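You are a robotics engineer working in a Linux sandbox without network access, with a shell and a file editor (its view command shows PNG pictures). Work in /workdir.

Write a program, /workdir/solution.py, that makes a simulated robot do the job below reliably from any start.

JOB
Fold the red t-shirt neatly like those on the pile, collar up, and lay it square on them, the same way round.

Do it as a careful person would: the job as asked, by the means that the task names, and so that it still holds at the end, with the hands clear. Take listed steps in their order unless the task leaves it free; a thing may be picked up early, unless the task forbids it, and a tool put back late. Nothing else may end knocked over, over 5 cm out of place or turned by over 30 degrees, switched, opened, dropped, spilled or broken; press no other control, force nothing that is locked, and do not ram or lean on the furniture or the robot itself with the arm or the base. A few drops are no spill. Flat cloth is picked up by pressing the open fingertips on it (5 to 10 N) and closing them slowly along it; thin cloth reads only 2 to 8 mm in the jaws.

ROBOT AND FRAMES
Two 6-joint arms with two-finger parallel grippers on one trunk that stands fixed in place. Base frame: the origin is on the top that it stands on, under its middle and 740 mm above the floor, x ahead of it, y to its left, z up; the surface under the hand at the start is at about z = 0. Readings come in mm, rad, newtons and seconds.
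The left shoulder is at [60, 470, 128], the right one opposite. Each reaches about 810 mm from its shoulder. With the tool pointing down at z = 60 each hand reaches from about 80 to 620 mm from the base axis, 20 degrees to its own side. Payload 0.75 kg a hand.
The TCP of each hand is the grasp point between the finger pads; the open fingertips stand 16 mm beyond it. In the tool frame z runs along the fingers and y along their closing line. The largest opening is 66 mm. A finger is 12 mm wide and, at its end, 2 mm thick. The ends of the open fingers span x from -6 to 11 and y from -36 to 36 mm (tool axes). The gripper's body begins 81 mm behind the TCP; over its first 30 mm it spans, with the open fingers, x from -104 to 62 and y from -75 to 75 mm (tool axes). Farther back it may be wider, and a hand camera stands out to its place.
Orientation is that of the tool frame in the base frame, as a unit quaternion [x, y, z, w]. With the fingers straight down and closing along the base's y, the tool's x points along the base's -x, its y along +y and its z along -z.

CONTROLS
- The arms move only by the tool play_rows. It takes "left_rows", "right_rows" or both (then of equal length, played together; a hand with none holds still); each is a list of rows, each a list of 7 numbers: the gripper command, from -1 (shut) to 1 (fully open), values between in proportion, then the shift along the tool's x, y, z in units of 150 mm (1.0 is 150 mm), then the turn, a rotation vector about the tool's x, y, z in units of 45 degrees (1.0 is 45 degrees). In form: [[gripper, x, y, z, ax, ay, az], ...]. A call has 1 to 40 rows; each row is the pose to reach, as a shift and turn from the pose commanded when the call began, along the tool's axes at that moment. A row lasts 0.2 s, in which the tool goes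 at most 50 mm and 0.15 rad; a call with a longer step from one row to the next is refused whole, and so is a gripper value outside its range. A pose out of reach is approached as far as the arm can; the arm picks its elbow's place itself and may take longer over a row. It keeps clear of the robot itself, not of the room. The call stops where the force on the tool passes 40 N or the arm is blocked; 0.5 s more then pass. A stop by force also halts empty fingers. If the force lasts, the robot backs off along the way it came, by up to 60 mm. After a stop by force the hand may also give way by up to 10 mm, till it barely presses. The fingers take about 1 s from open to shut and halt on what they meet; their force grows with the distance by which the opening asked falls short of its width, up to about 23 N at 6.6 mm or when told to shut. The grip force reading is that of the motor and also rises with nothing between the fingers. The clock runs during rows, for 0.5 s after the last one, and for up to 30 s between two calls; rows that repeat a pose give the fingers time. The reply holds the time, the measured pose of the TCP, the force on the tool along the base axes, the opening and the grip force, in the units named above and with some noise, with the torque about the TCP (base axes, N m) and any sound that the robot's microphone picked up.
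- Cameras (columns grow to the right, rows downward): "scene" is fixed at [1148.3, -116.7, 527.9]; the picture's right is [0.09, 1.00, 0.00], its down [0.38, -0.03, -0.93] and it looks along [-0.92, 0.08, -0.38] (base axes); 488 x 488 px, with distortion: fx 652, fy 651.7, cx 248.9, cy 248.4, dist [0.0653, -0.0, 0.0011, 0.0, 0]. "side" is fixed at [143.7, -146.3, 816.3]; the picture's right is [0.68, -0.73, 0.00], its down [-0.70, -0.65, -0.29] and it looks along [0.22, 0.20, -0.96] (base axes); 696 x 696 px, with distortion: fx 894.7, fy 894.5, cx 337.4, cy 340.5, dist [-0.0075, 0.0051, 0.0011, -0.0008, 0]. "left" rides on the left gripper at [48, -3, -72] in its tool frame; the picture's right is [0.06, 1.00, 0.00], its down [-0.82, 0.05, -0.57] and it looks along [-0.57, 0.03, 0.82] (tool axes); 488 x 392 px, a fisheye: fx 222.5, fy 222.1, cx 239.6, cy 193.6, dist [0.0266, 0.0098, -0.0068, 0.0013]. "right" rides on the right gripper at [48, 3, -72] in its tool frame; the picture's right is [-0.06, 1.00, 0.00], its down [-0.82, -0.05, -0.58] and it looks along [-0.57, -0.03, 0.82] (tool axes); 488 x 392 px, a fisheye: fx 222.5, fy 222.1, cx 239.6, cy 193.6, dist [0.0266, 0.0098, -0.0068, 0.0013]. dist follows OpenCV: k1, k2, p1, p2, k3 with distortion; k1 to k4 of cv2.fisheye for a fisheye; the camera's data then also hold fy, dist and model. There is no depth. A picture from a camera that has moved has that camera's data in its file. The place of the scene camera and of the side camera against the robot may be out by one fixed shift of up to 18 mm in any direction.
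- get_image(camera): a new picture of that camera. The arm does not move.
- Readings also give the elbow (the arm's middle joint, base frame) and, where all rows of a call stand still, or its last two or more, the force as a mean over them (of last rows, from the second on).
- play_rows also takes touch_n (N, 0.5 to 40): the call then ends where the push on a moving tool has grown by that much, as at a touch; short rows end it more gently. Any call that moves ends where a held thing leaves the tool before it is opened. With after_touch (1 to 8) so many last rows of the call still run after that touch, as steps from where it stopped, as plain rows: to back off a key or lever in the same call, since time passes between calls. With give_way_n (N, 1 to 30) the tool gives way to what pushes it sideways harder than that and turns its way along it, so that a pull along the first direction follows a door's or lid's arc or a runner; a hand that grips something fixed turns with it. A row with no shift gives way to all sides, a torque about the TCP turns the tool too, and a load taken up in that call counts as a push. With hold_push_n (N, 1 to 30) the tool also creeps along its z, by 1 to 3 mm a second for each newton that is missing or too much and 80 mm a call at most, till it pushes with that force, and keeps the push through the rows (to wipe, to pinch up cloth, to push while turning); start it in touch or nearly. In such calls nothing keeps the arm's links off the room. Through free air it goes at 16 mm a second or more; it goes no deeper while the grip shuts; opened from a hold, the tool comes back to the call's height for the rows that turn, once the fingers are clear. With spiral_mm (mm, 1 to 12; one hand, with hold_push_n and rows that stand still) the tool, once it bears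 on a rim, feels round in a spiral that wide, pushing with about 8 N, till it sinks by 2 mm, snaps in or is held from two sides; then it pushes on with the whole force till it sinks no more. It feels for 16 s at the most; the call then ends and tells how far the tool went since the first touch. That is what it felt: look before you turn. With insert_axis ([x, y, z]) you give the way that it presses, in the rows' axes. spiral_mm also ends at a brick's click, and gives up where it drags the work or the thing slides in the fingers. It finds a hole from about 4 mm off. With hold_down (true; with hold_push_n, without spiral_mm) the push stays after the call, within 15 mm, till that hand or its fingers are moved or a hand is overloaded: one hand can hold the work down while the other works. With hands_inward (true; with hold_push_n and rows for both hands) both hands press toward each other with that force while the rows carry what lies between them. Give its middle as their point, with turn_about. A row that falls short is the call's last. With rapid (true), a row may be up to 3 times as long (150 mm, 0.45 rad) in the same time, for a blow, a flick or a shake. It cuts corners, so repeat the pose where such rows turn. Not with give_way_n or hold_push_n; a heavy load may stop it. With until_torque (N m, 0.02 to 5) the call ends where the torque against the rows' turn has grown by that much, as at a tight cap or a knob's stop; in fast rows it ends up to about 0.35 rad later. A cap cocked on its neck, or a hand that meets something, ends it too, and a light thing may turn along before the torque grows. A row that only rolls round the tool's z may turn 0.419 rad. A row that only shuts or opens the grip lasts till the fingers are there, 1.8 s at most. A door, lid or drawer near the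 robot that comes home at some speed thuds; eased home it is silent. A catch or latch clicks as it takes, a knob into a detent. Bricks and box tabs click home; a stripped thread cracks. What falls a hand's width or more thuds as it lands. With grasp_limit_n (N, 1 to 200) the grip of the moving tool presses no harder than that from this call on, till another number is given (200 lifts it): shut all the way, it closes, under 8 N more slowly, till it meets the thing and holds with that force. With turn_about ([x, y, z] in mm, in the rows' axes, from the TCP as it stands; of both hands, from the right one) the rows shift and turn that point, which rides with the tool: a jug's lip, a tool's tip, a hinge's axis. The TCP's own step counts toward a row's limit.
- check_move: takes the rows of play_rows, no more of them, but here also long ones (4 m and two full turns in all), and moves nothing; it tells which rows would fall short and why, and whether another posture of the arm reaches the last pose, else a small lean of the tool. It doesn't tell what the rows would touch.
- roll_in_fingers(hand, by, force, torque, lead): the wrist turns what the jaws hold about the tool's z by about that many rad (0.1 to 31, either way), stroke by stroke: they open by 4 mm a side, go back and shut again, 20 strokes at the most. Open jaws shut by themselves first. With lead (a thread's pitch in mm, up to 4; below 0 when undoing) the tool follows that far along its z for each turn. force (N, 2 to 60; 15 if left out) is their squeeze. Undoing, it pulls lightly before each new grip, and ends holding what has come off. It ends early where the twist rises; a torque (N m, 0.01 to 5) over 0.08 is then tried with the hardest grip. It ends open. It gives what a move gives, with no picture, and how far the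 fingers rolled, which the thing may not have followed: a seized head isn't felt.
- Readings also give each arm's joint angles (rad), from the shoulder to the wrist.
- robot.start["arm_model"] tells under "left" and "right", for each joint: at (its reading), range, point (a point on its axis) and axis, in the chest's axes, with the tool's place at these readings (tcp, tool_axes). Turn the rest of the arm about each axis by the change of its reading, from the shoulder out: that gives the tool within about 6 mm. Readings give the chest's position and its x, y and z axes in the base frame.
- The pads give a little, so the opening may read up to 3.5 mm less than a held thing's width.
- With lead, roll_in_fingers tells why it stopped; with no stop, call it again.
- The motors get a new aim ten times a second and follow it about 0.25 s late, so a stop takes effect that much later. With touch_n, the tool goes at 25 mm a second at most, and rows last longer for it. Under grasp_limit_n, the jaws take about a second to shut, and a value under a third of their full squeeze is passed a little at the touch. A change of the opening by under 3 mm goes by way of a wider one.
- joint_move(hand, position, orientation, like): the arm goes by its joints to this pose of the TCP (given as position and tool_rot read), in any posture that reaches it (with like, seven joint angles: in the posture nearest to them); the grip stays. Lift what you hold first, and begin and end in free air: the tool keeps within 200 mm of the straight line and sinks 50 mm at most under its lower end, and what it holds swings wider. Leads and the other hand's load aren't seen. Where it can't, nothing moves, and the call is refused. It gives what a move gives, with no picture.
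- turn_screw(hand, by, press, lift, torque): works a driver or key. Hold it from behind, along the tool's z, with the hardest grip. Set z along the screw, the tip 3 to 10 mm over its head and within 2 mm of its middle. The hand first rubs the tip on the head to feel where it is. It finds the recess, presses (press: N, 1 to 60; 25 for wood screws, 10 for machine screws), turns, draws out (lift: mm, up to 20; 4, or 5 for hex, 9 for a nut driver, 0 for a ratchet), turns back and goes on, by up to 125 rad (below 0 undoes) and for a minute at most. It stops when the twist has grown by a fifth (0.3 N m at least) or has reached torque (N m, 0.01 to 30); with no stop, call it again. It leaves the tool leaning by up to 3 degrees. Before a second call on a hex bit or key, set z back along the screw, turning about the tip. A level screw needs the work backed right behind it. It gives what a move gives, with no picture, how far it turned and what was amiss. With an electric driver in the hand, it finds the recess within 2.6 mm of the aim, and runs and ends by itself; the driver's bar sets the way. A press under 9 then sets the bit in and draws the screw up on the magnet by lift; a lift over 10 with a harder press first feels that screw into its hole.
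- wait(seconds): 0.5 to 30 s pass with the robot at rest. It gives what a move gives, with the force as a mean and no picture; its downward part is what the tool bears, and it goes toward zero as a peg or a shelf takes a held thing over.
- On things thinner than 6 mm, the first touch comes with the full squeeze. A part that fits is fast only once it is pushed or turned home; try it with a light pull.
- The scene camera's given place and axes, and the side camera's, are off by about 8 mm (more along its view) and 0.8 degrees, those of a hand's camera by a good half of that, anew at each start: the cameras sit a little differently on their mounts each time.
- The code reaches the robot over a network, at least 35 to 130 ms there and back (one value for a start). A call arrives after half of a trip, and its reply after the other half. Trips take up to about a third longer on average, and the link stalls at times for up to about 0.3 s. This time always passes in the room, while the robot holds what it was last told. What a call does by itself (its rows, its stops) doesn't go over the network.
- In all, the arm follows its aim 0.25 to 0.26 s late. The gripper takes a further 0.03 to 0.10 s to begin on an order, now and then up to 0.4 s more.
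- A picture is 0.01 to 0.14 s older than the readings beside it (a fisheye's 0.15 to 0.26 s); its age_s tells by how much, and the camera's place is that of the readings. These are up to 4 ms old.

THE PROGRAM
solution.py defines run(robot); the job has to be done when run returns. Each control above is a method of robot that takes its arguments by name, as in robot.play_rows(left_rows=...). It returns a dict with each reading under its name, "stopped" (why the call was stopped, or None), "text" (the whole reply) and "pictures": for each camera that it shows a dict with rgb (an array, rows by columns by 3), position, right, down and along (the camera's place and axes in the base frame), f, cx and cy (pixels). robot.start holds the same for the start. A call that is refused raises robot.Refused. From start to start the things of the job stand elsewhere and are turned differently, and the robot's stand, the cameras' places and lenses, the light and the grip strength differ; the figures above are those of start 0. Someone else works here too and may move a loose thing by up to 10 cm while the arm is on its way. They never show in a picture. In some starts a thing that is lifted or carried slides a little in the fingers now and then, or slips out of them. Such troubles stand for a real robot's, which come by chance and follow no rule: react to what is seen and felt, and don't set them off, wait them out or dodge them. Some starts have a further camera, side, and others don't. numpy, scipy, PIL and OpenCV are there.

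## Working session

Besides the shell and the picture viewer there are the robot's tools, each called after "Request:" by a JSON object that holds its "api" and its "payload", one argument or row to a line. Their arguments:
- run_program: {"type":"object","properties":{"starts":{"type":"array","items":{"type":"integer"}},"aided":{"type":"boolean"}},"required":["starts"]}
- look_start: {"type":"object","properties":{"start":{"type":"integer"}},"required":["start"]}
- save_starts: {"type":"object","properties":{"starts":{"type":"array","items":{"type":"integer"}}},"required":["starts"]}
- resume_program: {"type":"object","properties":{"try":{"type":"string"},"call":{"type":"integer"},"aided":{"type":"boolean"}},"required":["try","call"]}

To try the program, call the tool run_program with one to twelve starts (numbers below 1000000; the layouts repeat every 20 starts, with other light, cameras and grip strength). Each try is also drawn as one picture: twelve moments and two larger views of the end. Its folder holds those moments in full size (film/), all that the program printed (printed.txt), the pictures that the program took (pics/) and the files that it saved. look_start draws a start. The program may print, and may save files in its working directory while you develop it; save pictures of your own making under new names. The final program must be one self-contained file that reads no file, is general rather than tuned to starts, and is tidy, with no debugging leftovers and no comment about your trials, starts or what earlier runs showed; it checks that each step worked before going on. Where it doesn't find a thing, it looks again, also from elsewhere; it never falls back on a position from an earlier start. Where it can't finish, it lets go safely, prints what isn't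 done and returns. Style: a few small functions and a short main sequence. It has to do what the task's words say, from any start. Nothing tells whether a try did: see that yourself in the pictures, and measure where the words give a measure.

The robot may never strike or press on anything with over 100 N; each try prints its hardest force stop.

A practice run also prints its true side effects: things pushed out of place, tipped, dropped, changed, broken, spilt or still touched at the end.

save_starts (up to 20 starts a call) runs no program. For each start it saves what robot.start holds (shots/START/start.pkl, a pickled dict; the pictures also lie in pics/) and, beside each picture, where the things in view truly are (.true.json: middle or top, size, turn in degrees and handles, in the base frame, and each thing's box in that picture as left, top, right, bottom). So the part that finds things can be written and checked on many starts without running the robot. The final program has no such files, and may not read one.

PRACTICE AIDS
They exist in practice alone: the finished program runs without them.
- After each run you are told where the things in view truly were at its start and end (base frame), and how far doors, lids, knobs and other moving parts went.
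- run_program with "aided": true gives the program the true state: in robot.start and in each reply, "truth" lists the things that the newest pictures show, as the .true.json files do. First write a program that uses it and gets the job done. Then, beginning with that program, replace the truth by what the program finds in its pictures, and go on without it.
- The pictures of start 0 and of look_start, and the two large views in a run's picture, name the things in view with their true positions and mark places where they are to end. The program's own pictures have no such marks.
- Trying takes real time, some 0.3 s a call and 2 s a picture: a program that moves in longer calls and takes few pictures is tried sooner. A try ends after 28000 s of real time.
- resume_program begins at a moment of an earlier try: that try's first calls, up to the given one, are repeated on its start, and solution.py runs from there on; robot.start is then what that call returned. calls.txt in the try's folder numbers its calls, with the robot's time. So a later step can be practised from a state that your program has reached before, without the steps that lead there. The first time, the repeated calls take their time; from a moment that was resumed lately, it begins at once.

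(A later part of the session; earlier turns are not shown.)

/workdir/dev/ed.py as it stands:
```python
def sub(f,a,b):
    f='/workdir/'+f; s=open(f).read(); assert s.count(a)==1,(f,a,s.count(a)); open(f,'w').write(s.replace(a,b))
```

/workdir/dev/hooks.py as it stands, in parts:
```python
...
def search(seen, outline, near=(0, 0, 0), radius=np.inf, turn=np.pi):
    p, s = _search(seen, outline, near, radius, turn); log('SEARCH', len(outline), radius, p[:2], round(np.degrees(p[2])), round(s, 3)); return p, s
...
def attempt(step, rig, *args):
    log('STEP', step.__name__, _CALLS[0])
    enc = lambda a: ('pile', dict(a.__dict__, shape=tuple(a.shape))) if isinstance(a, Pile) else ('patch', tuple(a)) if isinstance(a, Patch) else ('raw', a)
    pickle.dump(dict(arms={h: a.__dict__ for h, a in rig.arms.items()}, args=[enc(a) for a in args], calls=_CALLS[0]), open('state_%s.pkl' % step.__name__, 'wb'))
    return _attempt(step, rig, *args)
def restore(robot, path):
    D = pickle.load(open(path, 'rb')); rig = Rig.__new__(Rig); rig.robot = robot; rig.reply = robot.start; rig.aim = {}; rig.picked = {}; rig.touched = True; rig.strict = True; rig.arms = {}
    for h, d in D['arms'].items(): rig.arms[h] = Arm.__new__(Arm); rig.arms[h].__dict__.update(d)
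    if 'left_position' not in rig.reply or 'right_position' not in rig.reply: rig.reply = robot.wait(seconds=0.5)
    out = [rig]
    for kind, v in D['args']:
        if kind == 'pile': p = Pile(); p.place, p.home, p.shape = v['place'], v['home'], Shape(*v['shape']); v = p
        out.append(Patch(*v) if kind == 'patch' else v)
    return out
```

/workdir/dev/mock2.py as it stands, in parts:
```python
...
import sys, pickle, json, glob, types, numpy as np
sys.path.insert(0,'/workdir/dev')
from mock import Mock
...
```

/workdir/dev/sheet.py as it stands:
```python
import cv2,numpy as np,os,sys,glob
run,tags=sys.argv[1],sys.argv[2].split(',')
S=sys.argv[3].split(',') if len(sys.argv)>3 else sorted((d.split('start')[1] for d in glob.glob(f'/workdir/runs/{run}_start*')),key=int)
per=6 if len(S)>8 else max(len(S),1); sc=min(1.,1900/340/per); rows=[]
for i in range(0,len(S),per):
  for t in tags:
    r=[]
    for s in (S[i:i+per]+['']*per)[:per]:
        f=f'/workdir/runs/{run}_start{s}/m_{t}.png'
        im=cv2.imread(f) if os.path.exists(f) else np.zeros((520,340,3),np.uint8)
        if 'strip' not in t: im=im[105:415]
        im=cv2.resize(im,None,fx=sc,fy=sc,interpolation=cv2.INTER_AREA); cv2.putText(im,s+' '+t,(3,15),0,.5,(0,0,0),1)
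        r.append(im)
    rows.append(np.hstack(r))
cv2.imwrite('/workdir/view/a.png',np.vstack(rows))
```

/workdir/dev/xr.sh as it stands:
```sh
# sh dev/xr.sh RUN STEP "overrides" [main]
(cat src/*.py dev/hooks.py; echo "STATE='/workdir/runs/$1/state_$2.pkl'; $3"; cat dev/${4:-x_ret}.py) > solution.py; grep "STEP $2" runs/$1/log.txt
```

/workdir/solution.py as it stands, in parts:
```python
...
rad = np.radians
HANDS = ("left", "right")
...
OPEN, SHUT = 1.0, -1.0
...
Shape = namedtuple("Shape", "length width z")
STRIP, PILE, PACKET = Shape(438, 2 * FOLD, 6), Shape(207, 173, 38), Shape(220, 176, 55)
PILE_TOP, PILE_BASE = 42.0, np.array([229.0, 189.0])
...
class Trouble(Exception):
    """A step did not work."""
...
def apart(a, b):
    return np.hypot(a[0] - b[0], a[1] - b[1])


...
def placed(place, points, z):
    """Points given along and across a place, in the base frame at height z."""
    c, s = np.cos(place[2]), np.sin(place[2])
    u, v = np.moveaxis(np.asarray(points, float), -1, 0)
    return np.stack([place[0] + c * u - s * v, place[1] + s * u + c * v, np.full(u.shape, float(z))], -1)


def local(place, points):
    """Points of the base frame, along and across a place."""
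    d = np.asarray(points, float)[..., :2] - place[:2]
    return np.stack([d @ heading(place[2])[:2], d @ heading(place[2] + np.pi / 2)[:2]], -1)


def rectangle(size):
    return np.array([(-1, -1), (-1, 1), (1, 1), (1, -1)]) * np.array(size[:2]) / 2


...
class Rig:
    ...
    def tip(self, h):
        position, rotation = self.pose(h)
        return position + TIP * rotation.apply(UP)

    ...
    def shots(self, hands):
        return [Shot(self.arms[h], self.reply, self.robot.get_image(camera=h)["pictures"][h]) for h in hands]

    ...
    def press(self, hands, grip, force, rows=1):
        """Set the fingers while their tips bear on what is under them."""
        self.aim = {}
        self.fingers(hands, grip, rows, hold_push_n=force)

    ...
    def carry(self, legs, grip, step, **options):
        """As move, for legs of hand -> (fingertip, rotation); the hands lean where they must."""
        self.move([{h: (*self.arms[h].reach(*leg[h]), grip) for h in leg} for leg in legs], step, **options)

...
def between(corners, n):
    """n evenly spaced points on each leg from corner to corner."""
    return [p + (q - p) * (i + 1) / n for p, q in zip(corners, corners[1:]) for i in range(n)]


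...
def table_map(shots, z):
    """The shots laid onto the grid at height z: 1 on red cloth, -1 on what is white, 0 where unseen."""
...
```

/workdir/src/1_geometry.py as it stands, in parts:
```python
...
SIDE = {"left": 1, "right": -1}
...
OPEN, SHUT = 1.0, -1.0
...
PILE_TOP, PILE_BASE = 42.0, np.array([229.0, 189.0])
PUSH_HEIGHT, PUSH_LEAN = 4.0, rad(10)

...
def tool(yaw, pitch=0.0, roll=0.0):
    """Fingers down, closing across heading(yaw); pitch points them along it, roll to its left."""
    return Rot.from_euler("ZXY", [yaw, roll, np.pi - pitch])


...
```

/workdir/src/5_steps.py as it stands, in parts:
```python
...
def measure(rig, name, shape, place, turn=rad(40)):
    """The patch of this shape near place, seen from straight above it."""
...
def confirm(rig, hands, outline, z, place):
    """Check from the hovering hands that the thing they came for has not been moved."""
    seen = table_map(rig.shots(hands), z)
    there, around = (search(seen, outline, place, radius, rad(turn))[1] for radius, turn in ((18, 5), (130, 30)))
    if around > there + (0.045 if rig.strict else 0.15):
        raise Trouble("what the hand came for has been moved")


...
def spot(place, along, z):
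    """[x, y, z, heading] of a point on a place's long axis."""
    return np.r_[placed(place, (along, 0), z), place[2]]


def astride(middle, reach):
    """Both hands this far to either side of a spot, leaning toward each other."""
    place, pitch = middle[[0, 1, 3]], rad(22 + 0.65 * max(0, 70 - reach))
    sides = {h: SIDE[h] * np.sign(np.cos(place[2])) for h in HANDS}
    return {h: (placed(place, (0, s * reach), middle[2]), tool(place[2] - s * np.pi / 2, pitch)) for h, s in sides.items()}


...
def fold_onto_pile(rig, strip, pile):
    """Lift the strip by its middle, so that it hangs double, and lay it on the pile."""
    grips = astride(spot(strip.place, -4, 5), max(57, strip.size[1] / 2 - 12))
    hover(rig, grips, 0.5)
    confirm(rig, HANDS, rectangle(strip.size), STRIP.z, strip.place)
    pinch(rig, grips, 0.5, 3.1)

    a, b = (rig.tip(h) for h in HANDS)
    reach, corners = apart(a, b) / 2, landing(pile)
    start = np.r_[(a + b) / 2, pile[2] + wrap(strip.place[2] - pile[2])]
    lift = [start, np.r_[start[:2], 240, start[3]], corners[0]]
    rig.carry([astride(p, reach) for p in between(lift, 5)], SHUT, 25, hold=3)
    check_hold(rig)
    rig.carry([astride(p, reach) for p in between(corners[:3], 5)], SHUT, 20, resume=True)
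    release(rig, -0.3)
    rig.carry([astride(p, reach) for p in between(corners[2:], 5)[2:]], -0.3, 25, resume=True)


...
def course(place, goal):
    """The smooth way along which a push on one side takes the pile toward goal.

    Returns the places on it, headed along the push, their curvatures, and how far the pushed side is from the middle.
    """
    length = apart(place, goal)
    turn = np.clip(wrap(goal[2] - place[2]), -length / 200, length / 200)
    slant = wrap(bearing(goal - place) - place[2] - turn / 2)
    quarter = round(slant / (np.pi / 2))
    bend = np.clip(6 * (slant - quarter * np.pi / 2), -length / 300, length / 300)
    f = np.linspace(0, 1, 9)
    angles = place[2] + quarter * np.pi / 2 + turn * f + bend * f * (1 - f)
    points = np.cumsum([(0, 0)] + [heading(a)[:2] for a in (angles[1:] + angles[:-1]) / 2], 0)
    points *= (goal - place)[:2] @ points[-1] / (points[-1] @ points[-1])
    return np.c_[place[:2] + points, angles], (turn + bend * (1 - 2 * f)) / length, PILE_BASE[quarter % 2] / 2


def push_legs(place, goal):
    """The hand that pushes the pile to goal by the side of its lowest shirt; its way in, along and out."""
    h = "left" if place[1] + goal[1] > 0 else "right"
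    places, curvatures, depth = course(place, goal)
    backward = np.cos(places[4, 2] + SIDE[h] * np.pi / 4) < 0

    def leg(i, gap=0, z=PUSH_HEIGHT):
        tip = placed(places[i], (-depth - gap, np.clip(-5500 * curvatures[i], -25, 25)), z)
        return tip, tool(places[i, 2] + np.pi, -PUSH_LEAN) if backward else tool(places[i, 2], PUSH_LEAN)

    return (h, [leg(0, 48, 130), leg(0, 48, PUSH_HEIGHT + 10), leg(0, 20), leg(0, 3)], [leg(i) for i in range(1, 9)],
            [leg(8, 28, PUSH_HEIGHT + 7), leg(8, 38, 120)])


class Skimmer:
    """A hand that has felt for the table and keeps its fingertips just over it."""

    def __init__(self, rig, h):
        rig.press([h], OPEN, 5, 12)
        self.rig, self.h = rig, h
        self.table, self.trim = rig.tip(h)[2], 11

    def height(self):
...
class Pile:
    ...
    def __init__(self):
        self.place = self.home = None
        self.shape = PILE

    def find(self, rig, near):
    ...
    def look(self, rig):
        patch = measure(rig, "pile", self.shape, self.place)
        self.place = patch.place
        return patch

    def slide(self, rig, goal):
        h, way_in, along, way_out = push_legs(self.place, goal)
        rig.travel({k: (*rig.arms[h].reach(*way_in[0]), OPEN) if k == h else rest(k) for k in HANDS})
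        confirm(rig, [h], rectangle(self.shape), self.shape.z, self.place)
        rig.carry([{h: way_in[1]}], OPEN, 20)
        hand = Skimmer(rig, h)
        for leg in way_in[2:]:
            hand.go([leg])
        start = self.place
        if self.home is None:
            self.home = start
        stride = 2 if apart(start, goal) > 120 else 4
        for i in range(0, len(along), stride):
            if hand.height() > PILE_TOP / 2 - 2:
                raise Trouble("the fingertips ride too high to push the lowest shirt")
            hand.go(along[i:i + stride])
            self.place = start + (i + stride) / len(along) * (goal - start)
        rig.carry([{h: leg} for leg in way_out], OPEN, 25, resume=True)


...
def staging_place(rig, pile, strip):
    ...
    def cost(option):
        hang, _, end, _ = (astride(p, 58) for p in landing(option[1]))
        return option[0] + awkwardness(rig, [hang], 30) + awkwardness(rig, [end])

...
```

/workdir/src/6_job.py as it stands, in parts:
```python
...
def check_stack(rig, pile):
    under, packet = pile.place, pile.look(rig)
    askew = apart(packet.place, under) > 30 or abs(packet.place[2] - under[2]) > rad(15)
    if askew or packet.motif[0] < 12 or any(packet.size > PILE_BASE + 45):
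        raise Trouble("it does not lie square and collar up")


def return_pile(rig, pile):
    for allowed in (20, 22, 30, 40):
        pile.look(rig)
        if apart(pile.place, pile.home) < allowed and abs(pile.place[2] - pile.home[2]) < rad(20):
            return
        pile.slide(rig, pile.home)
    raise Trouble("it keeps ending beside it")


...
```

View /workdir/view/a.png

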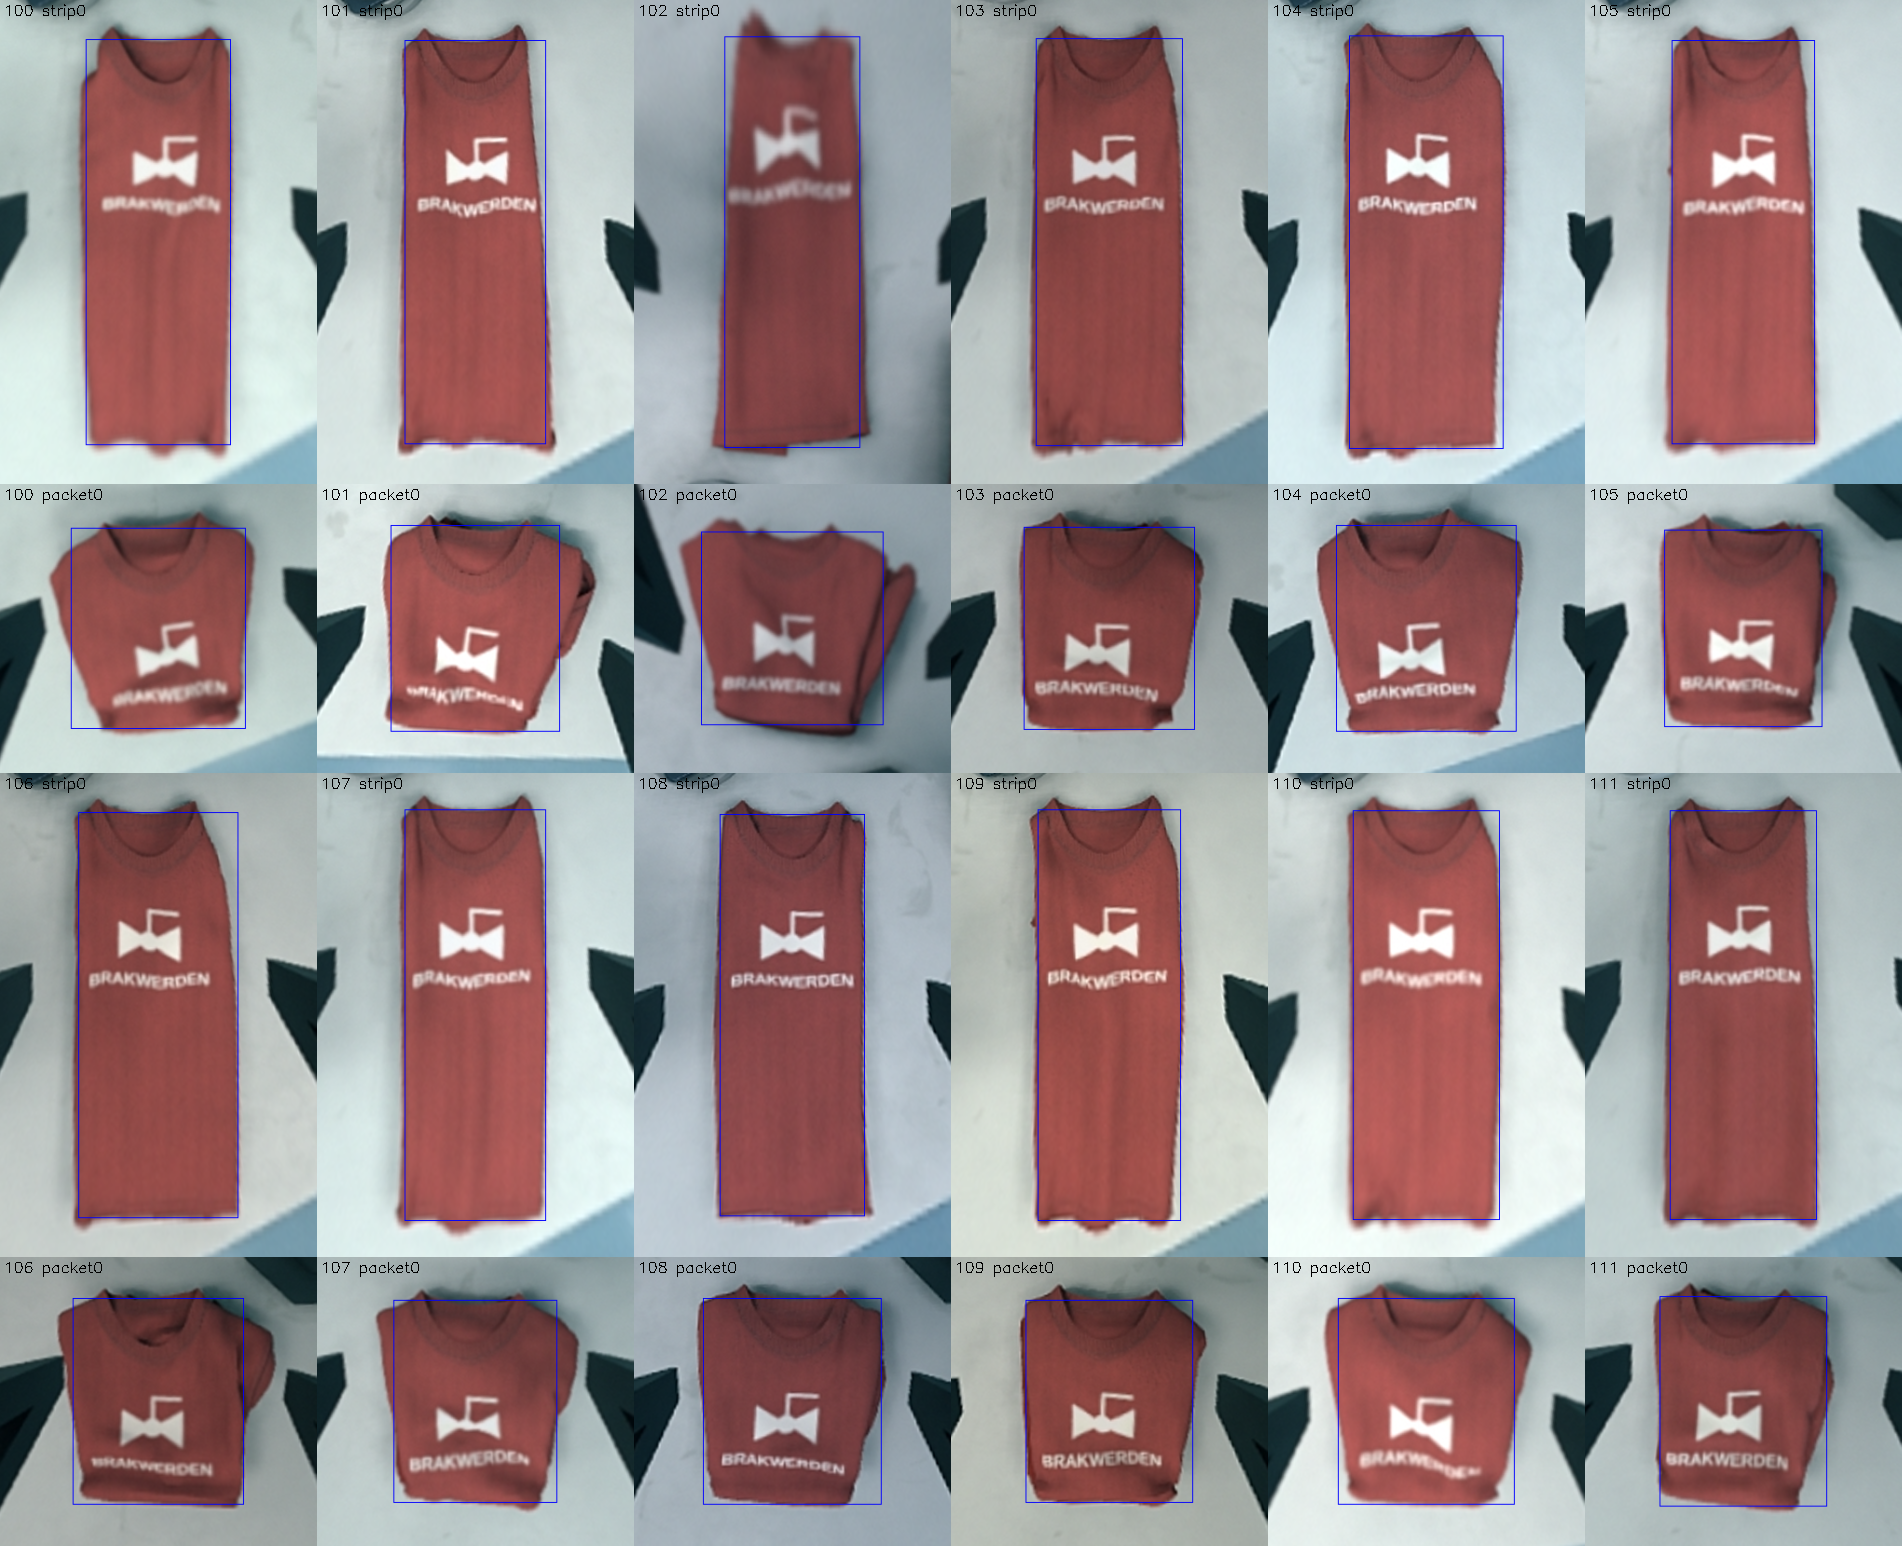

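```bash
cd /workdir && python3 - <<'E'
import sys; sys.path.insert(0,'/workdir/dev')
from ed import sub
S='src/5_steps.py'
sub(S,'max(57, strip.size[1] / 2 - 12)','max(48, strip.size[1] / 2 - 29)')
sub(S,'''    Returns the places on it, headed along the push, their curvatures, and how far the pushed side is from the middle.
''','''    Returns the places on it, headed along the push, and the point to push on, along and across them.
''')
sub(S,'''    return np.c_[place[:2] + points, angles], (turn + bend * (1 - 2 * f)) / length, PILE_BASE[quarter % 2] / 2
''','''    return np.c_[place[:2] + points, angles], (-PILE_BASE[quarter % 2] / 2, np.clip(-5500 * turn / length, -20, 20))
''')
sub(S,'places, curvatures, depth = course(place, goal)','places, (side, across) = course(place, goal)')
sub(S,'placed(places[i], (-depth - gap, np.clip(-5500 * curvatures[i], -25, 25)), z)','placed(places[i], (side - gap, across), z)')
sub(S,'''    def __init__(self, rig, h):
        rig.press([h], OPEN, 5, 12)
        self.rig, self.h = rig, h
        self.table, self.trim = rig.tip(h)[2], 11
''','''    def __init__(self, rig, h, above):
        rig.carry([{h: above}], OPEN, 20)
        rig.press([h], OPEN, 5, 12)
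        self.rig, self.h = rig, h
        self.table, self.trim = rig.tip(h)[2], 11
        if self.table < -8:  # the fingertips are beyond the table's edge
            self.table = 3
            rig.carry([{h: above}], OPEN, 20)
''')
sub(S,'''        rig.carry([{h: way_in[1]}], OPEN, 20)
        hand = Skimmer(rig, h)
''','''        hand = Skimmer(rig, h, way_in[1])
''')
sub(S,'''        self.place = self.home = None
        self.shape = PILE
''','''        self.place = self.home = self.seen = None
        self.shape = PILE
        self.offset = np.zeros(3)  # from the shirt that is seen on top to the pile under it
''')
sub(S,'''        patch = measure(rig, "pile", self.shape, self.place)
        self.place = patch.place
        return patch
''','''        self.seen = measure(rig, "pile", self.shape, self.place)
        self.place = spot(self.seen.place, 0, 0)
''')
sub(S,'''        self.place = spot(self.seen.place, 0, 0)
''','''        self.place = np.r_[placed(self.seen.place, self.offset[:2], 0)[:2], self.seen.place[2] + self.offset[2]]
''')
sub(S,'confirm(rig, [h], rectangle(self.shape), self.shape.z, self.place)','confirm(rig, [h], rectangle(self.shape), self.shape.z, self.seen.place)')
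J='src/6_job.py'
sub(J,'''    under, packet = pile.place, pile.look(rig)
    askew = apart(packet.place, under) > 30 or abs(packet.place[2] - under[2]) > rad(15)
    if askew or packet.motif[0] < 12 or any(packet.size > PILE_BASE + 45):
        raise Trouble("it does not lie square and collar up")
''','''    packet = measure(rig, "folded shirt", PACKET, pile.place)
    offset = np.r_[local(packet.place, pile.place), pile.place[2] - packet.place[2]]
    if any(np.abs(offset) > (30, 30, rad(15))) or packet.motif[0] < 12 or any(packet.size > PILE_BASE + 45):
        raise Trouble("it does not lie square and collar up")
    pile.offset = offset
''')
sub(J,'for allowed in (20, 22, 30, 40):','for allowed in (25, 25, 32, 40):')
sub('dev/hooks.py',"dict(a.__dict__, shape=tuple(a.shape))","dict(a.__dict__, shape=tuple(a.shape), seen=None)")
sub('dev/hooks.py',"v['place'], v['home'], Shape(*v['shape']); v = p","v['place'], v['home'], Shape(*v['shape']); p.offset = v.get('offset', p.offset); v = p")
E
cat >> dev/hooks.py <<'E'
_hold = check_hold; _H = [0]
def check_hold(rig):
    _hold(rig)
    if rig.tip('left')[2] > 250 and _LAND:
        seen = table_map(rig.shots(HANDS), PILE.z); np.save('hang.npy', seen.astype(np.float16)); np.save('hang_place.npy', _LAND[-1])
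        search(seen, rectangle(PILE), _LAND[-1], 18, rad(5)); search(seen, rectangle(PILE), _LAND[-1], 130, rad(30))
_LAND = []
_fop = fold_onto_pile
def fold_onto_pile(rig, strip, pile):
    _LAND.append(pile); _fop(rig, strip, pile)
E
cat src/*.py dev/hooks.py > solution.py; python3 dev/mock2.py 2>&1 | tail -30; cat dev/mock2.py
```

```text
     press 237 4 {'r straight': (0, -6)}
     press 237 1 {'r straight': (0, -6)}
layout 13 calls 50 rows 459 side -1 left [0. 0.] [ 0. 20.] stage [316. 204.] -8 stay
     pinch 537 4 {'r straight': (3, -6)}
     press 237 4 {'r straight': (0, -6)}
     press 237 1 {'r straight': (0, -6)}
layout 14 calls 50 rows 458 side -1 left [0. 0.] [ 0. 15.] stage [402. 154.] -14 stay
     pinch 537 4 {'r straight': (3, -6)}
     press 237 4 {'r straight': (0, -6)}
     press 237 1 {'r straight': (0, -6)}
layout 15 calls 50 rows 461 side -1 left [0. 0.] [ 0. 20.] stage [393. 170.] -14 stay
     pinch 537 4 {'r straight': (3, -6)}
     press 237 4 {'r straight': (0, -6)}
     press 237 1 {'r straight': (0, -6)}
layout 16 calls 50 rows 461 side -1 left [ 0. 10.] [ 0. 25.] stage [362. 175.] -12 stay
     pinch 537 4 {'r straight': (3, -6)}
     press 237 4 {'r straight': (0, -6)}
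     press 237 1 {'r straight': (0, -6)}
layout 17 calls 50 rows 470 side -1 left [ 0. 10.] [ 0. 35.] stage [357. 194.] -12 stay
     pinch 537 4 {'r straight': (3, -6)}
     press 237 4 {'r straight': (0, -6)}
     press 237 1 {'r straight': (0, -6)}
layout 18 calls 50 rows 458 side -1 left [0. 0.] [ 0. 15.] stage [320. 197.] -12 stay
     pinch 537 4 {'r straight': (3, -6)}
     press 237 4 {'r straight': (0, -6)}
     press 237 1 {'r straight': (0, -6)}
layout 19 calls 50 rows 440 side 1 left [10.  0.] [-10.  15.] stage [299. 205.] -14 stay
     pinch 537 4 {'r straight': (3, -6)}
     press 237 4 {'r straight': (0, -6)}
     press 237 1 {'r straight': (0, -6)}
"""Kinematic dry run of src/*.py: python3 dev/mock2.py [layouts]"""
import sys, pickle, json, glob, types, numpy as np
sys.path.insert(0,'/workdir/dev')
from mock import Mock
exec(open('/workdir/dev/piles.py').read())
def load():
    S=types.ModuleType('sol'); exec(compile(''.join(open(f).read() for f in sorted(glob.glob('/workdir/src/*.py'))),'sol','exec'),S.__dict__); return S
def one(l, jitter=0):
    S=load(); m=Mock(S,l); m.r['text']=''; notes=[]; rng=np.random.default_rng(l+100*jitter)
    t=[t for t in m.start['truth'] if t['name']=='red t-shirt'][0]
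    c=np.array(t['own_corners'])[:,:2]; n=np.array(t['neck'])[:2]; u=(c[0]+c[1])/2-n; a=np.arctan2(u[1],u[0])
    J=lambda:rng.normal(size=3)*[8,8,.03]*(jitter>0)
    shirt=np.r_[n+217*S.heading(a)[:2],a]+J(); pile=np.array(PILES[l])+J()
    S.Rig.shots=lambda self,h:[]; S.confirm=lambda *a:None
    def find(rig): S.look_round(rig,S.LOOKOUTS+(S.MORE_LOOKOUTS if l==0 else [])); return shirt,pile
    S.find_things=find
    def measure(rig,name,shape,place,turn=0):
        S.look_down(rig,place,shape.z,430 if shape is S.STRIP else 380)
        return S.Patch(place+J()*.7,np.array(shape[:2],float),np.array([-80 if shape is S.STRIP else 34,0]))
    S.measure=measure
    st=S.staging_place
    def stage(rig,p,s):
        g=st(rig,p,s); notes.append('stay' if g is p else 'stage %s %d'%(g[:2].round(),np.degrees(g[2]))); return g
    S.staging_place=stage
    pl=S.plan_side_fold
    def plan(*a):
        o=pl(*a); notes.append('side %d %s %s %s'%(o[0],o[1][0],np.degrees(o[3]).round(),np.degrees(o[4]).round())); return o
    S.plan_side_fold=plan
    S.print=lambda *a:notes.append(' '.join(map(str,a)))
    S.run(m)
    return l,m.n,m.rows,m.bad,notes
if __name__=='__main__':
    from multiprocessing import Pool
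    import os; os.chdir('/tmp'); j=int(os.environ.get('J',0))
    for l,n,rows,bad,notes in Pool(2).starmap(one,[(int(a),j) for a in sys.argv[1:] or range(20)]):
        print('layout',l,'calls',n,'rows',rows,*notes)
        for b in bad: print('    ',*b)
```

```bash
cd /workdir && python3 - <<'E'
import sys; sys.path.insert(0,'/workdir/dev')
from ed import sub
S='src/5_steps.py'
sub(S,'''def astride(middle, reach):
    """Both hands this far to either side of a spot, leaning toward each other."""
    place, pitch = middle[[0, 1, 3]], rad(22 + 0.65 * max(0, 70 - reach))
    sides = {h: SIDE[h] * np.sign(np.cos(place[2])) for h in HANDS}
    return {h: (placed(place, (0, s * reach), middle[2]), tool(place[2] - s * np.pi / 2, pitch)) for h, s in sides.items()}
''','''def astride(middle, reach, leans):
    """Both hands this far to either side of a spot, leaning toward each other by so many degrees."""
    place = middle[[0, 1, 3]]
    sides = {h: SIDE[h] * np.sign(np.cos(place[2])) for h in HANDS}
    return {h: (placed(place, (0, sides[h] * reach), middle[2]), tool(place[2] - sides[h] * np.pi / 2, rad(lean)))
            for h, lean in zip(HANDS, leans)}
''')
sub(S,'''    grips = astride(spot(strip.place, -4, 5), max(48, strip.size[1] / 2 - 29))
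''','''    leans = LEAN - 4 * np.sign(strip.place[1]) * np.array([1, -1])
    grips = astride(spot(strip.place, -4, 5), max(REACH, strip.size[1] / 2 - 32), leans)
''')
sub(S,'''    rig.carry([astride(p, reach) for p in between(lift, 5)], SHUT, 25, hold=3)
''','''    leans = leans + TUCK
    rig.carry([astride(p, reach, leans) for p in between(lift, 5)], SHUT, 25, hold=3)
''')
sub(S,'astride(p, reach) for p in between(corners[:3], 5)','astride(p, reach, leans) for p in between(corners[:3], 5)')
sub(S,'astride(p, reach) for p in between(corners[2:], 5)','astride(p, reach, leans) for p in between(corners[2:], 5)')
sub(S,'astride(p, 58) for p in','astride(p, REACH, (LEAN, LEAN)) for p in')
sub('src/1_geometry.py','PUSH_HEIGHT, PUSH_LEAN','REACH, LEAN, TUCK = 48.0, 33.0, 0.0\nPUSH_HEIGHT, PUSH_LEAN')
E
cat src/*.py dev/hooks.py > solution.py; python3 dev/mock2.py 2>&1 | tail -50
```

```text
layout 0 calls 53 rows 459 side -1 left [-20.   0.] [20.  0.] stage [384. 153.] -17 stay
layout 1 calls 50 rows 459 side -1 left [0. 0.] [0. 5.] stage [387. 163.] -10 stay
layout 2 calls 27 rows 285 side 1 left [0. 0.] [  0. -15.] stay
layout 3 calls 50 rows 439 side -1 left [0. 0.] [0. 5.] stage [303. 215.] -10 stay
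layout 4 calls 50 rows 463 side -1 left [ 0. 10.] [ 0. 20.] stage [373. 165.] -18 stay
layout 5 calls 50 rows 470 side -1 left [0. 0.] [ 0. 15.] stage [255. 247.] 0 stay
     look_down 504 18 {'l bend': (17, -2)}
layout 6 calls 50 rows 470 side -1 left [0. 0.] [ 0. 10.] stage [242. 239.] -9 stay
layout 7 calls 50 rows 459 side -1 left [ 0. 10.] [ 0. 25.] stage [300. 217.] -17 stay
layout 8 calls 46 rows 437 side 1 left [0. 0.] [-20.  25.] stage [267. 235.] -6 stay
layout 9 calls 50 rows 439 side -1 left [10.  0.] [-10.   0.] stage [297. 220.] -10 stay
layout 10 calls 50 rows 460 side -1 left [0. 0.] [ 0. 20.] stage [348. 192.] -13 stay
layout 11 calls 50 rows 438 side -1 left [0. 0.] [ 0. 15.] stage [296. 227.] -11 stay
layout 12 calls 50 rows 458 side -1 left [10.  0.] [-20.  15.] stage [369. 163.] -16 stay
layout 13 calls 50 rows 459 side -1 left [0. 0.] [ 0. 20.] stage [316. 204.] -8 stay
layout 14 calls 50 rows 458 side -1 left [0. 0.] [ 0. 15.] stage [402. 154.] -14 stay
layout 15 calls 50 rows 461 side -1 left [0. 0.] [ 0. 20.] stage [393. 170.] -14 stay
layout 16 calls 50 rows 461 side -1 left [ 0. 10.] [ 0. 25.] stage [362. 175.] -12 stay
layout 17 calls 50 rows 470 side -1 left [ 0. 10.] [ 0. 35.] stage [357. 194.] -12 stay
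layout 18 calls 50 rows 458 side -1 left [0. 0.] [ 0. 15.] stage [320. 197.] -12 stay
layout 19 calls 50 rows 440 side 1 left [10.  0.] [-10.  15.] stage [299. 205.] -14 stay
```

Request:
{"api": "run_program", "payload": {
  "starts": [100,101,102,103,104,105,106,107,108,109,110,111],
  "aided": true
}}

```text
start 100: the program ran to its end; ended at 137 s after 76 calls; force stops 0; side effects: none; picture: runs/035_start100/film.png
truly, at the start (base frame, mm): red t-shirt middle [323.0, -59.0, 2.0], its own corners (two of the hem, then the upper outer ends) [[548.0, -233.0, 2.0], [560.0, 99.0, 2.0], [217.0, 198.0, 3.0], [199.0, -307.0, 3.0]], the middle of its top edge [120.0, -51.0, 2.0], 100% lying open; folded red t-shirt middle [391.0, 313.0, 31.0], turned 102.0 degrees; folded red t-shirt middle [389.0, 315.0, 10.0], turned 99.0 degrees
truly, at the end (base frame, mm): red t-shirt middle [405.0, 323.0, 57.0], its own corners (two of the hem, then the upper outer ends) [[319.0, 310.0, 45.0], [297.0, 359.0, 49.0], [366.0, 255.0, 60.0], [336.0, 331.0, 56.0]], the middle of its top edge [303.0, 312.0, 43.0], 25% lying open; folded red t-shirt middle [399.0, 320.0, 31.0], turned 99.0 degrees; folded red t-shirt middle [397.0, 317.0, 10.0], turned 99.0 degrees

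start 101: the program ran to its end; ended at 146 s after 76 calls; force stops 0; side effects: none; picture: runs/035_start101/film.png
truly, at the start (base frame, mm): red t-shirt middle [271.0, 11.0, 2.0], its own corners (two of the hem, then the upper outer ends) [[497.0, -162.0, 2.0], [507.0, 171.0, 2.0], [164.0, 267.0, 3.0], [149.0, -238.0, 3.0]], the middle of its top edge [68.0, 17.0, 2.0], 100% lying open; folded red t-shirt middle [340.0, 459.0, 31.0], turned 119.0 degrees; folded red t-shirt middle [338.0, 470.0, 10.0], turned 116.0 degrees
truly, at the end (base frame, mm): red t-shirt middle [355.0, 468.0, 58.0], its own corners (two of the hem, then the upper outer ends) [[299.0, 401.0, 48.0], [253.0, 446.0, 46.0], [330.0, 438.0, 50.0], [279.0, 496.0, 67.0]], the middle of its top edge [256.0, 421.0, 43.0], 25% lying open; folded red t-shirt middle [345.0, 465.0, 31.0], turned 116.0 degrees; folded red t-shirt middle [346.0, 472.0, 10.0], turned 116.0 degrees

start 102: the program ran to its end; ended at 93 s after 48 calls; force stops 0; side effects: none; picture: runs/035_start102/film.png
truly, at the start (base frame, mm): red t-shirt middle [244.0, 203.0, 2.0], its own corners (two of the hem, then the upper outer ends) [[-11.0, 331.0, 2.0], [42.0, 2.0, 2.0], [397.0, -28.0, 3.0], [317.0, 470.0, 3.0]], the middle of its top edge [444.0, 235.0, 2.0], 100% lying open; folded red t-shirt middle [242.0, -248.0, 31.0], turned -66.0 degrees; folded red t-shirt middle [244.0, -258.0, 10.0], turned -69.0 degrees
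truly, at the end (base frame, mm): red t-shirt middle [229.0, -261.0, 56.0], its own corners (two of the hem, then the upper outer ends) [[321.0, -222.0, 57.0], [338.0, -248.0, 50.0], [239.0, -184.0, 63.0], [287.0, -284.0, 52.0]], the middle of its top edge [332.0, -225.0, 56.0], 25% lying open; folded red t-shirt middle [242.0, -248.0, 31.0], turned -66.0 degrees; folded red t-shirt middle [244.0, -258.0, 10.0], turned -69.0 degrees

start 103: the program ran to its end; ended at 137 s after 76 calls; force stops 0; side effects: none; picture: runs/035_start103/film.png
truly, at the start (base frame, mm): red t-shirt middle [269.0, 44.0, 2.0], its own corners (two of the hem, then the upper outer ends) [[480.0, -148.0, 2.0], [518.0, 183.0, 2.0], [184.0, 308.0, 3.0], [126.0, -194.0, 3.0]], the middle of its top edge [67.0, 67.0, 2.0], 100% lying open; folded red t-shirt middle [333.0, 392.0, 31.0], turned 80.0 degrees; folded red t-shirt middle [337.0, 405.0, 10.0], turned 78.0 degrees
truly, at the end (base frame, mm): red t-shirt middle [351.0, 402.0, 55.0], its own corners (two of the hem, then the upper outer ends) [[260.0, 416.0, 47.0], [312.0, 519.0, 16.0], [302.0, 369.0, 50.0], [308.0, 458.0, 53.0]], the middle of its top edge [233.0, 418.0, 43.0], 27% lying open; folded red t-shirt middle [337.0, 397.0, 31.0], turned 78.0 degrees; folded red t-shirt middle [338.0, 405.0, 10.0], turned 78.0 degrees

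start 104: the program ran to its end; ended at 151 s after 76 calls; force stops 0; side effects: none; picture: runs/035_start104/film.png
truly, at the start (base frame, mm): red t-shirt middle [267.0, 97.0, 2.0], its own corners (two of the hem, then the upper outer ends) [[486.0, -86.0, 2.0], [510.0, 246.0, 2.0], [170.0, 356.0, 3.0], [135.0, -147.0, 3.0]], the middle of its top edge [64.0, 111.0, 2.0], 100% lying open; folded red t-shirt middle [418.0, 482.0, 31.0], turned 92.0 degrees; folded red t-shirt middle [419.0, 490.0, 10.0], turned 90.0 degrees
truly, at the end (base frame, mm): red t-shirt middle [432.0, 499.0, 61.0], its own corners (two of the hem, then the upper outer ends) [[371.0, 482.0, 43.0], [364.0, 522.0, 45.0], [363.0, 479.0, 58.0], [370.0, 545.0, 68.0]], the middle of its top edge [322.0, 507.0, 43.0], 26% lying open; folded red t-shirt middle [426.0, 491.0, 31.0], turned 90.0 degrees; folded red t-shirt middle [426.0, 493.0, 10.0], turned 90.0 degrees

start 105: the program ran to its end; ended at 149 s after 76 calls; force stops 0; side effects: none; picture: runs/035_start105/film.png
truly, at the start (base frame, mm): red t-shirt middle [262.0, 25.0, 2.0], its own corners (two of the hem, then the upper outer ends) [[512.0, -113.0, 2.0], [472.0, 218.0, 2.0], [118.0, 262.0, 3.0], [178.0, -239.0, 3.0]], the middle of its top edge [60.0, 1.0, 2.0], 100% lying open; folded red t-shirt middle [308.0, 460.0, 31.0], turned 61.0 degrees; folded red t-shirt middle [315.0, 462.0, 10.0], turned 59.0 degrees
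truly, at the end (base frame, mm): red t-shirt middle [325.0, 467.0, 61.0], its own corners (two of the hem, then the upper outer ends) [[267.0, 504.0, 51.0], [267.0, 544.0, 48.0], [287.0, 470.0, 58.0], [310.0, 527.0, 74.0]], the middle of its top edge [234.0, 524.0, 43.0], 24% lying open; folded red t-shirt middle [314.0, 465.0, 31.0], turned 59.0 degrees; folded red t-shirt middle [318.0, 463.0, 10.0], turned 59.0 degrees

start 106: the program ran to its end; ended at 142 s after 76 calls; force stops 0; side effects: none; picture: runs/035_start106/film.png
truly, at the start (base frame, mm): red t-shirt middle [285.0, 27.0, 2.0], its own corners (two of the hem, then the upper outer ends) [[512.0, -145.0, 2.0], [521.0, 188.0, 2.0], [177.0, 282.0, 3.0], [164.0, -222.0, 3.0]], the middle of its top edge [82.0, 33.0, 2.0], 100% lying open; folded red t-shirt middle [319.0, 549.0, 31.0], turned 71.0 degrees
truly, at the end (base frame, mm): red t-shirt middle [334.0, 563.0, 57.0], its own corners (two of the hem, then the upper outer ends) [[257.0, 563.0, 43.0], [263.0, 662.0, 53.0], [259.0, 572.0, 50.0], [306.0, 626.0, 74.0]], the middle of its top edge [242.0, 590.0, 44.0], 25% lying open; folded red t-shirt middle [327.0, 556.0, 31.0], turned 70.0 degrees; folded red t-shirt middle [329.0, 557.0, 10.0], turned 70.0 degrees

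start 107: the program ran to its end; ended at 140 s after 76 calls; force stops 0; side effects: none; picture: runs/035_start107/film.png
truly, at the start (base frame, mm): red t-shirt middle [304.0, 62.0, 2.0], its own corners (two of the hem, then the upper outer ends) [[542.0, -94.0, 2.0], [528.0, 238.0, 2.0], [178.0, 309.0, 3.0], [200.0, -195.0, 3.0]], the middle of its top edge [101.0, 53.0, 2.0], 100% lying open; folded red t-shirt middle [346.0, 432.0, 31.0], turned 83.0 degrees; folded red t-shirt middle [348.0, 447.0, 10.0], turned 80.0 degrees
truly, at the end (base frame, mm): red t-shirt middle [362.0, 453.0, 59.0], its own corners (two of the hem, then the upper outer ends) [[305.0, 473.0, 50.0], [291.0, 496.0, 46.0], [301.0, 419.0, 56.0], [314.0, 498.0, 66.0]], the middle of its top edge [243.0, 466.0, 44.0], 25% lying open; folded red t-shirt middle [351.0, 441.0, 31.0], turned 81.0 degrees; folded red t-shirt middle [352.0, 450.0, 10.0], turned 81.0 degrees

start 108: the program ran to its end; ended at 137 s after 72 calls; force stops 0; side effects: none; picture: runs/035_start108/film.png
truly, at the start (base frame, mm): red t-shirt middle [266.0, -91.0, 2.0], its own corners (two of the hem, then the upper outer ends) [[538.0, -178.0, 2.0], [435.0, 139.0, 2.0], [79.0, 114.0, 3.0], [235.0, -366.0, 3.0]], the middle of its top edge [73.0, -154.0, 2.0], 100% lying open; folded red t-shirt middle [268.0, 295.0, 31.0], turned 94.0 degrees; folded red t-shirt middle [266.0, 301.0, 10.0], turned 92.0 degrees
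truly, at the end (base frame, mm): red t-shirt middle [275.0, 301.0, 59.0], its own corners (two of the hem, then the upper outer ends) [[191.0, 269.0, 54.0], [198.0, 331.0, 54.0], [225.0, 259.0, 67.0], [219.0, 319.0, 51.0]], the middle of its top edge [169.0, 305.0, 45.0], 23% lying open; folded red t-shirt middle [272.0, 302.0, 31.0], turned 91.0 degrees; folded red t-shirt middle [270.0, 303.0, 10.0], turned 91.0 degrees

start 109: the program ran to its end; ended at 146 s after 76 calls; force stops 0; side effects: none; picture: runs/035_start109/film.png
truly, at the start (base frame, mm): red t-shirt middle [258.0, -15.0, 2.0], its own corners (two of the hem, then the upper outer ends) [[497.0, -171.0, 2.0], [481.0, 162.0, 2.0], [131.0, 231.0, 3.0], [155.0, -273.0, 3.0]], the middle of its top edge [55.0, -25.0, 2.0], 100% lying open; folded red t-shirt middle [344.0, 394.0, 31.0], turned 70.0 degrees; folded red t-shirt middle [350.0, 398.0, 10.0], turned 68.0 degrees
truly, at the end (base frame, mm): red t-shirt middle [355.0, 402.0, 58.0], its own corners (two of the hem, then the upper outer ends) [[262.0, 416.0, 59.0], [280.0, 453.0, 54.0], [290.0, 401.0, 67.0], [304.0, 462.0, 69.0]], the middle of its top edge [263.0, 438.0, 46.0], 26% lying open; folded red t-shirt middle [347.0, 399.0, 31.0], turned 69.0 degrees; folded red t-shirt middle [350.0, 399.0, 10.0], turned 69.0 degrees

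start 110: the program ran to its end; ended at 145 s after 76 calls; force stops 0; side effects: none; picture: runs/035_start110/film.png
truly, at the start (base frame, mm): red t-shirt middle [266.0, 60.0, 2.0], its own corners (two of the hem, then the upper outer ends) [[503.0, -99.0, 2.0], [492.0, 234.0, 2.0], [143.0, 308.0, 3.0], [160.0, -196.0, 3.0]], the middle of its top edge [63.0, 53.0, 2.0], 100% lying open; folded red t-shirt middle [366.0, 451.0, 31.0], turned 96.0 degrees; folded red t-shirt middle [364.0, 456.0, 10.0], turned 94.0 degrees
truly, at the end (base frame, mm): red t-shirt middle [385.0, 457.0, 60.0], its own corners (two of the hem, then the upper outer ends) [[325.0, 429.0, 60.0], [311.0, 505.0, 54.0], [355.0, 443.0, 49.0], [331.0, 490.0, 66.0]], the middle of its top edge [275.0, 454.0, 43.0], 25% lying open; folded red t-shirt middle [373.0, 457.0, 31.0], turned 94.0 degrees; folded red t-shirt middle [371.0, 456.0, 10.0], turned 93.0 degrees

start 111: the program ran to its end; ended at 139 s after 76 calls; force stops 0; side effects: none; picture: runs/035_start111/film.png
truly, at the start (base frame, mm): red t-shirt middle [262.0, 60.0, 2.0], its own corners (two of the hem, then the upper outer ends) [[491.0, -109.0, 2.0], [495.0, 224.0, 2.0], [150.0, 314.0, 3.0], [144.0, -191.0, 3.0]], the middle of its top edge [59.0, 63.0, 2.0], 100% lying open; folded red t-shirt middle [327.0, 384.0, 31.0], turned 79.0 degrees; folded red t-shirt middle [330.0, 396.0, 10.0], turned 76.0 degrees
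truly, at the end (base frame, mm): red t-shirt middle [340.0, 400.0, 58.0], its own corners (two of the hem, then the upper outer ends) [[241.0, 387.0, 49.0], [277.0, 477.0, 49.0], [274.0, 408.0, 46.0], [297.0, 472.0, 71.0]], the middle of its top edge [231.0, 426.0, 43.0], 26% lying open; folded red t-shirt middle [331.0, 391.0, 31.0], turned 77.0 degrees; folded red t-shirt middle [333.0, 398.0, 10.0], turned 77.0 degrees
```

```bash
cd /workdir; python3 dev/stat.py 035; python3 dev/sheet.py 035 packet0,packet; for s in 100 101 102 103 104 105 106 107 108 109 110 111; do awk '/STEP stack/{f=1} /STEP check_stack/{f=0} f' runs/035_start$s/log.txt | grep SEARCH | tail -2 | tr '\n' ' '; echo; done
```

```text
100 strip 433.1 154.7 pinch [(5.9, 6.9)] held [(5.5, 6.3)] meas 207.7 182.8 | mid [6. 2.] top 77.0 wide 185/146 sh -89,96 open 0.25 lower -2. -3. 
101 strip 434.3 155.4 pinch [(6.5, 7.0)] held [(6.2, 6.9)] meas 214.7 161.2 | mid [11. -2.] top 82.0 wide 159/146 sh -81,78 open 0.25 lower  1. 13. 
102 strip 430.2 162.2 pinch [(6.1, 7.4)] held [(5.2, 7.0)] meas 208.5 181.3 | mid [17.  7.] top 77.0 wide 159/157 sh -63,96 open 0.25 lower  2. 10. 
103 strip 439.  155.3 pinch [(6.2, 6.9)] held [(6.1, 7.0)] meas 224.  187.8 | mid [13.  8.] top 79.0 wide 159/137 sh -91,68 open 0.27 lower -1.  8. 
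104 strip 439.  163.9 pinch [(6.0, 6.8)] held [(5.4, 6.4)] meas 219.4 176.  | mid [6. 8.] top 90.0 wide 184/146 sh -83,101 open 0.26 lower 0. 2. 
105 strip 436.3 150.8 pinch [(6.5, 7.6)] held [(6.3, 7.3)] meas 217.2 166.7 | mid [8. 7.] top 91.0 wide 154/153 sh -77,77 open 0.24 lower 4. 0. 
106 strip 432.4 155.3 pinch [(7.3, 7.2)] held [(6.4, 7.2)] meas 212.  181.5 | mid [4. 9.] top 83.0 wide 191/146 sh -82,109 open 0.25 lower 2. 2. 
107 strip 444.8 148.5 pinch [(5.2, 5.0)] held [(5.1, 4.3)] meas 228.9 176.8 | mid [ 9. 14.] top 85.0 wide 147/135 sh -73,74 open 0.25 lower -0.  9. 
108 strip 432.9 142.1 pinch [(6.1, 4.2)] held [(6.1, 3.8)] meas 215.  165.6 | mid [ 3. -1.] top 86.0 wide 134/139 sh -40,94 open 0.23 lower -2.  1. 
109 strip 434.8 160.6 pinch [(4.5, 8.1)] held [(4.3, 7.6)] meas 211.  179.2 | mid [6. 6.] top 80.0 wide 191/147 sh -79,112 open 0.26 lower 3. 1. 
110 strip 438.  162.5 pinch [(6.7, 7.2)] held [(6.3, 6.4)] meas 216.7 168.9 | mid [12. -1.] top 91.0 wide 153/148 sh -96,57 open 0.25 lower -2. -1. 
111 strip 440.8 160.2 pinch [(4.8, 7.0)] held [(4.8, 6.6)] meas 220.3 181.8 | mid [ 7. 11.] top 88.0 wide 197/144 sh -78,119 open 0.26 lower 0. 7. 
035 mean [  8.5    5.67  84.08 167.75 145.33 -77.67  90.08   0.25] max [ 17.    14.    91.   197.   157.   -40.   119.     0.27]
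SEARCH 4 18 [374. 170.] -15 0.527 SEARCH 4 130 [374. 170.] -15 0.527 
SEARCH 4 18 [386. 152.] -3 0.547 SEARCH 4 130 [386. 152.] -3 0.547 
SEARCH 4 18 [ 254. -244.] 210 0.407 SEARCH 4 130 [ 254. -244.] 210 0.407 
SEARCH 4 18 [266. 218.] -16 0.526 SEARCH 4 130 [266. 218.] -16 0.526 
SEARCH 4 18 [368. 188.] -19 0.42 SEARCH 4 130 [260. 140.] -14 0.459 
SEARCH 4 18 [236. 242.] -5 0.518 SEARCH 4 130 [236. 242.] -5 0.518 
SEARCH 4 18 [254. 242.] 0 0.53 SEARCH 4 130 [254. 242.] 0 0.53 
SEARCH 4 18 [296. 200.] -13 0.533 SEARCH 4 130 [296. 200.] -13 0.533 
SEARCH 4 18 [278. 230.] 3 0.507 SEARCH 4 130 [278. 230.] 3 0.507 
SEARCH 4 18 [272. 206.] -10 0.545 SEARCH 4 130 [272. 206.] -10 0.545 
SEARCH 4 18 [350. 188.] -11 0.552 SEARCH 4 130 [350. 188.] -11 0.552 
SEARCH 4 18 [290. 224.] -7 0.431 SEARCH 4 130 [314. 224.] 3 0.431 
```

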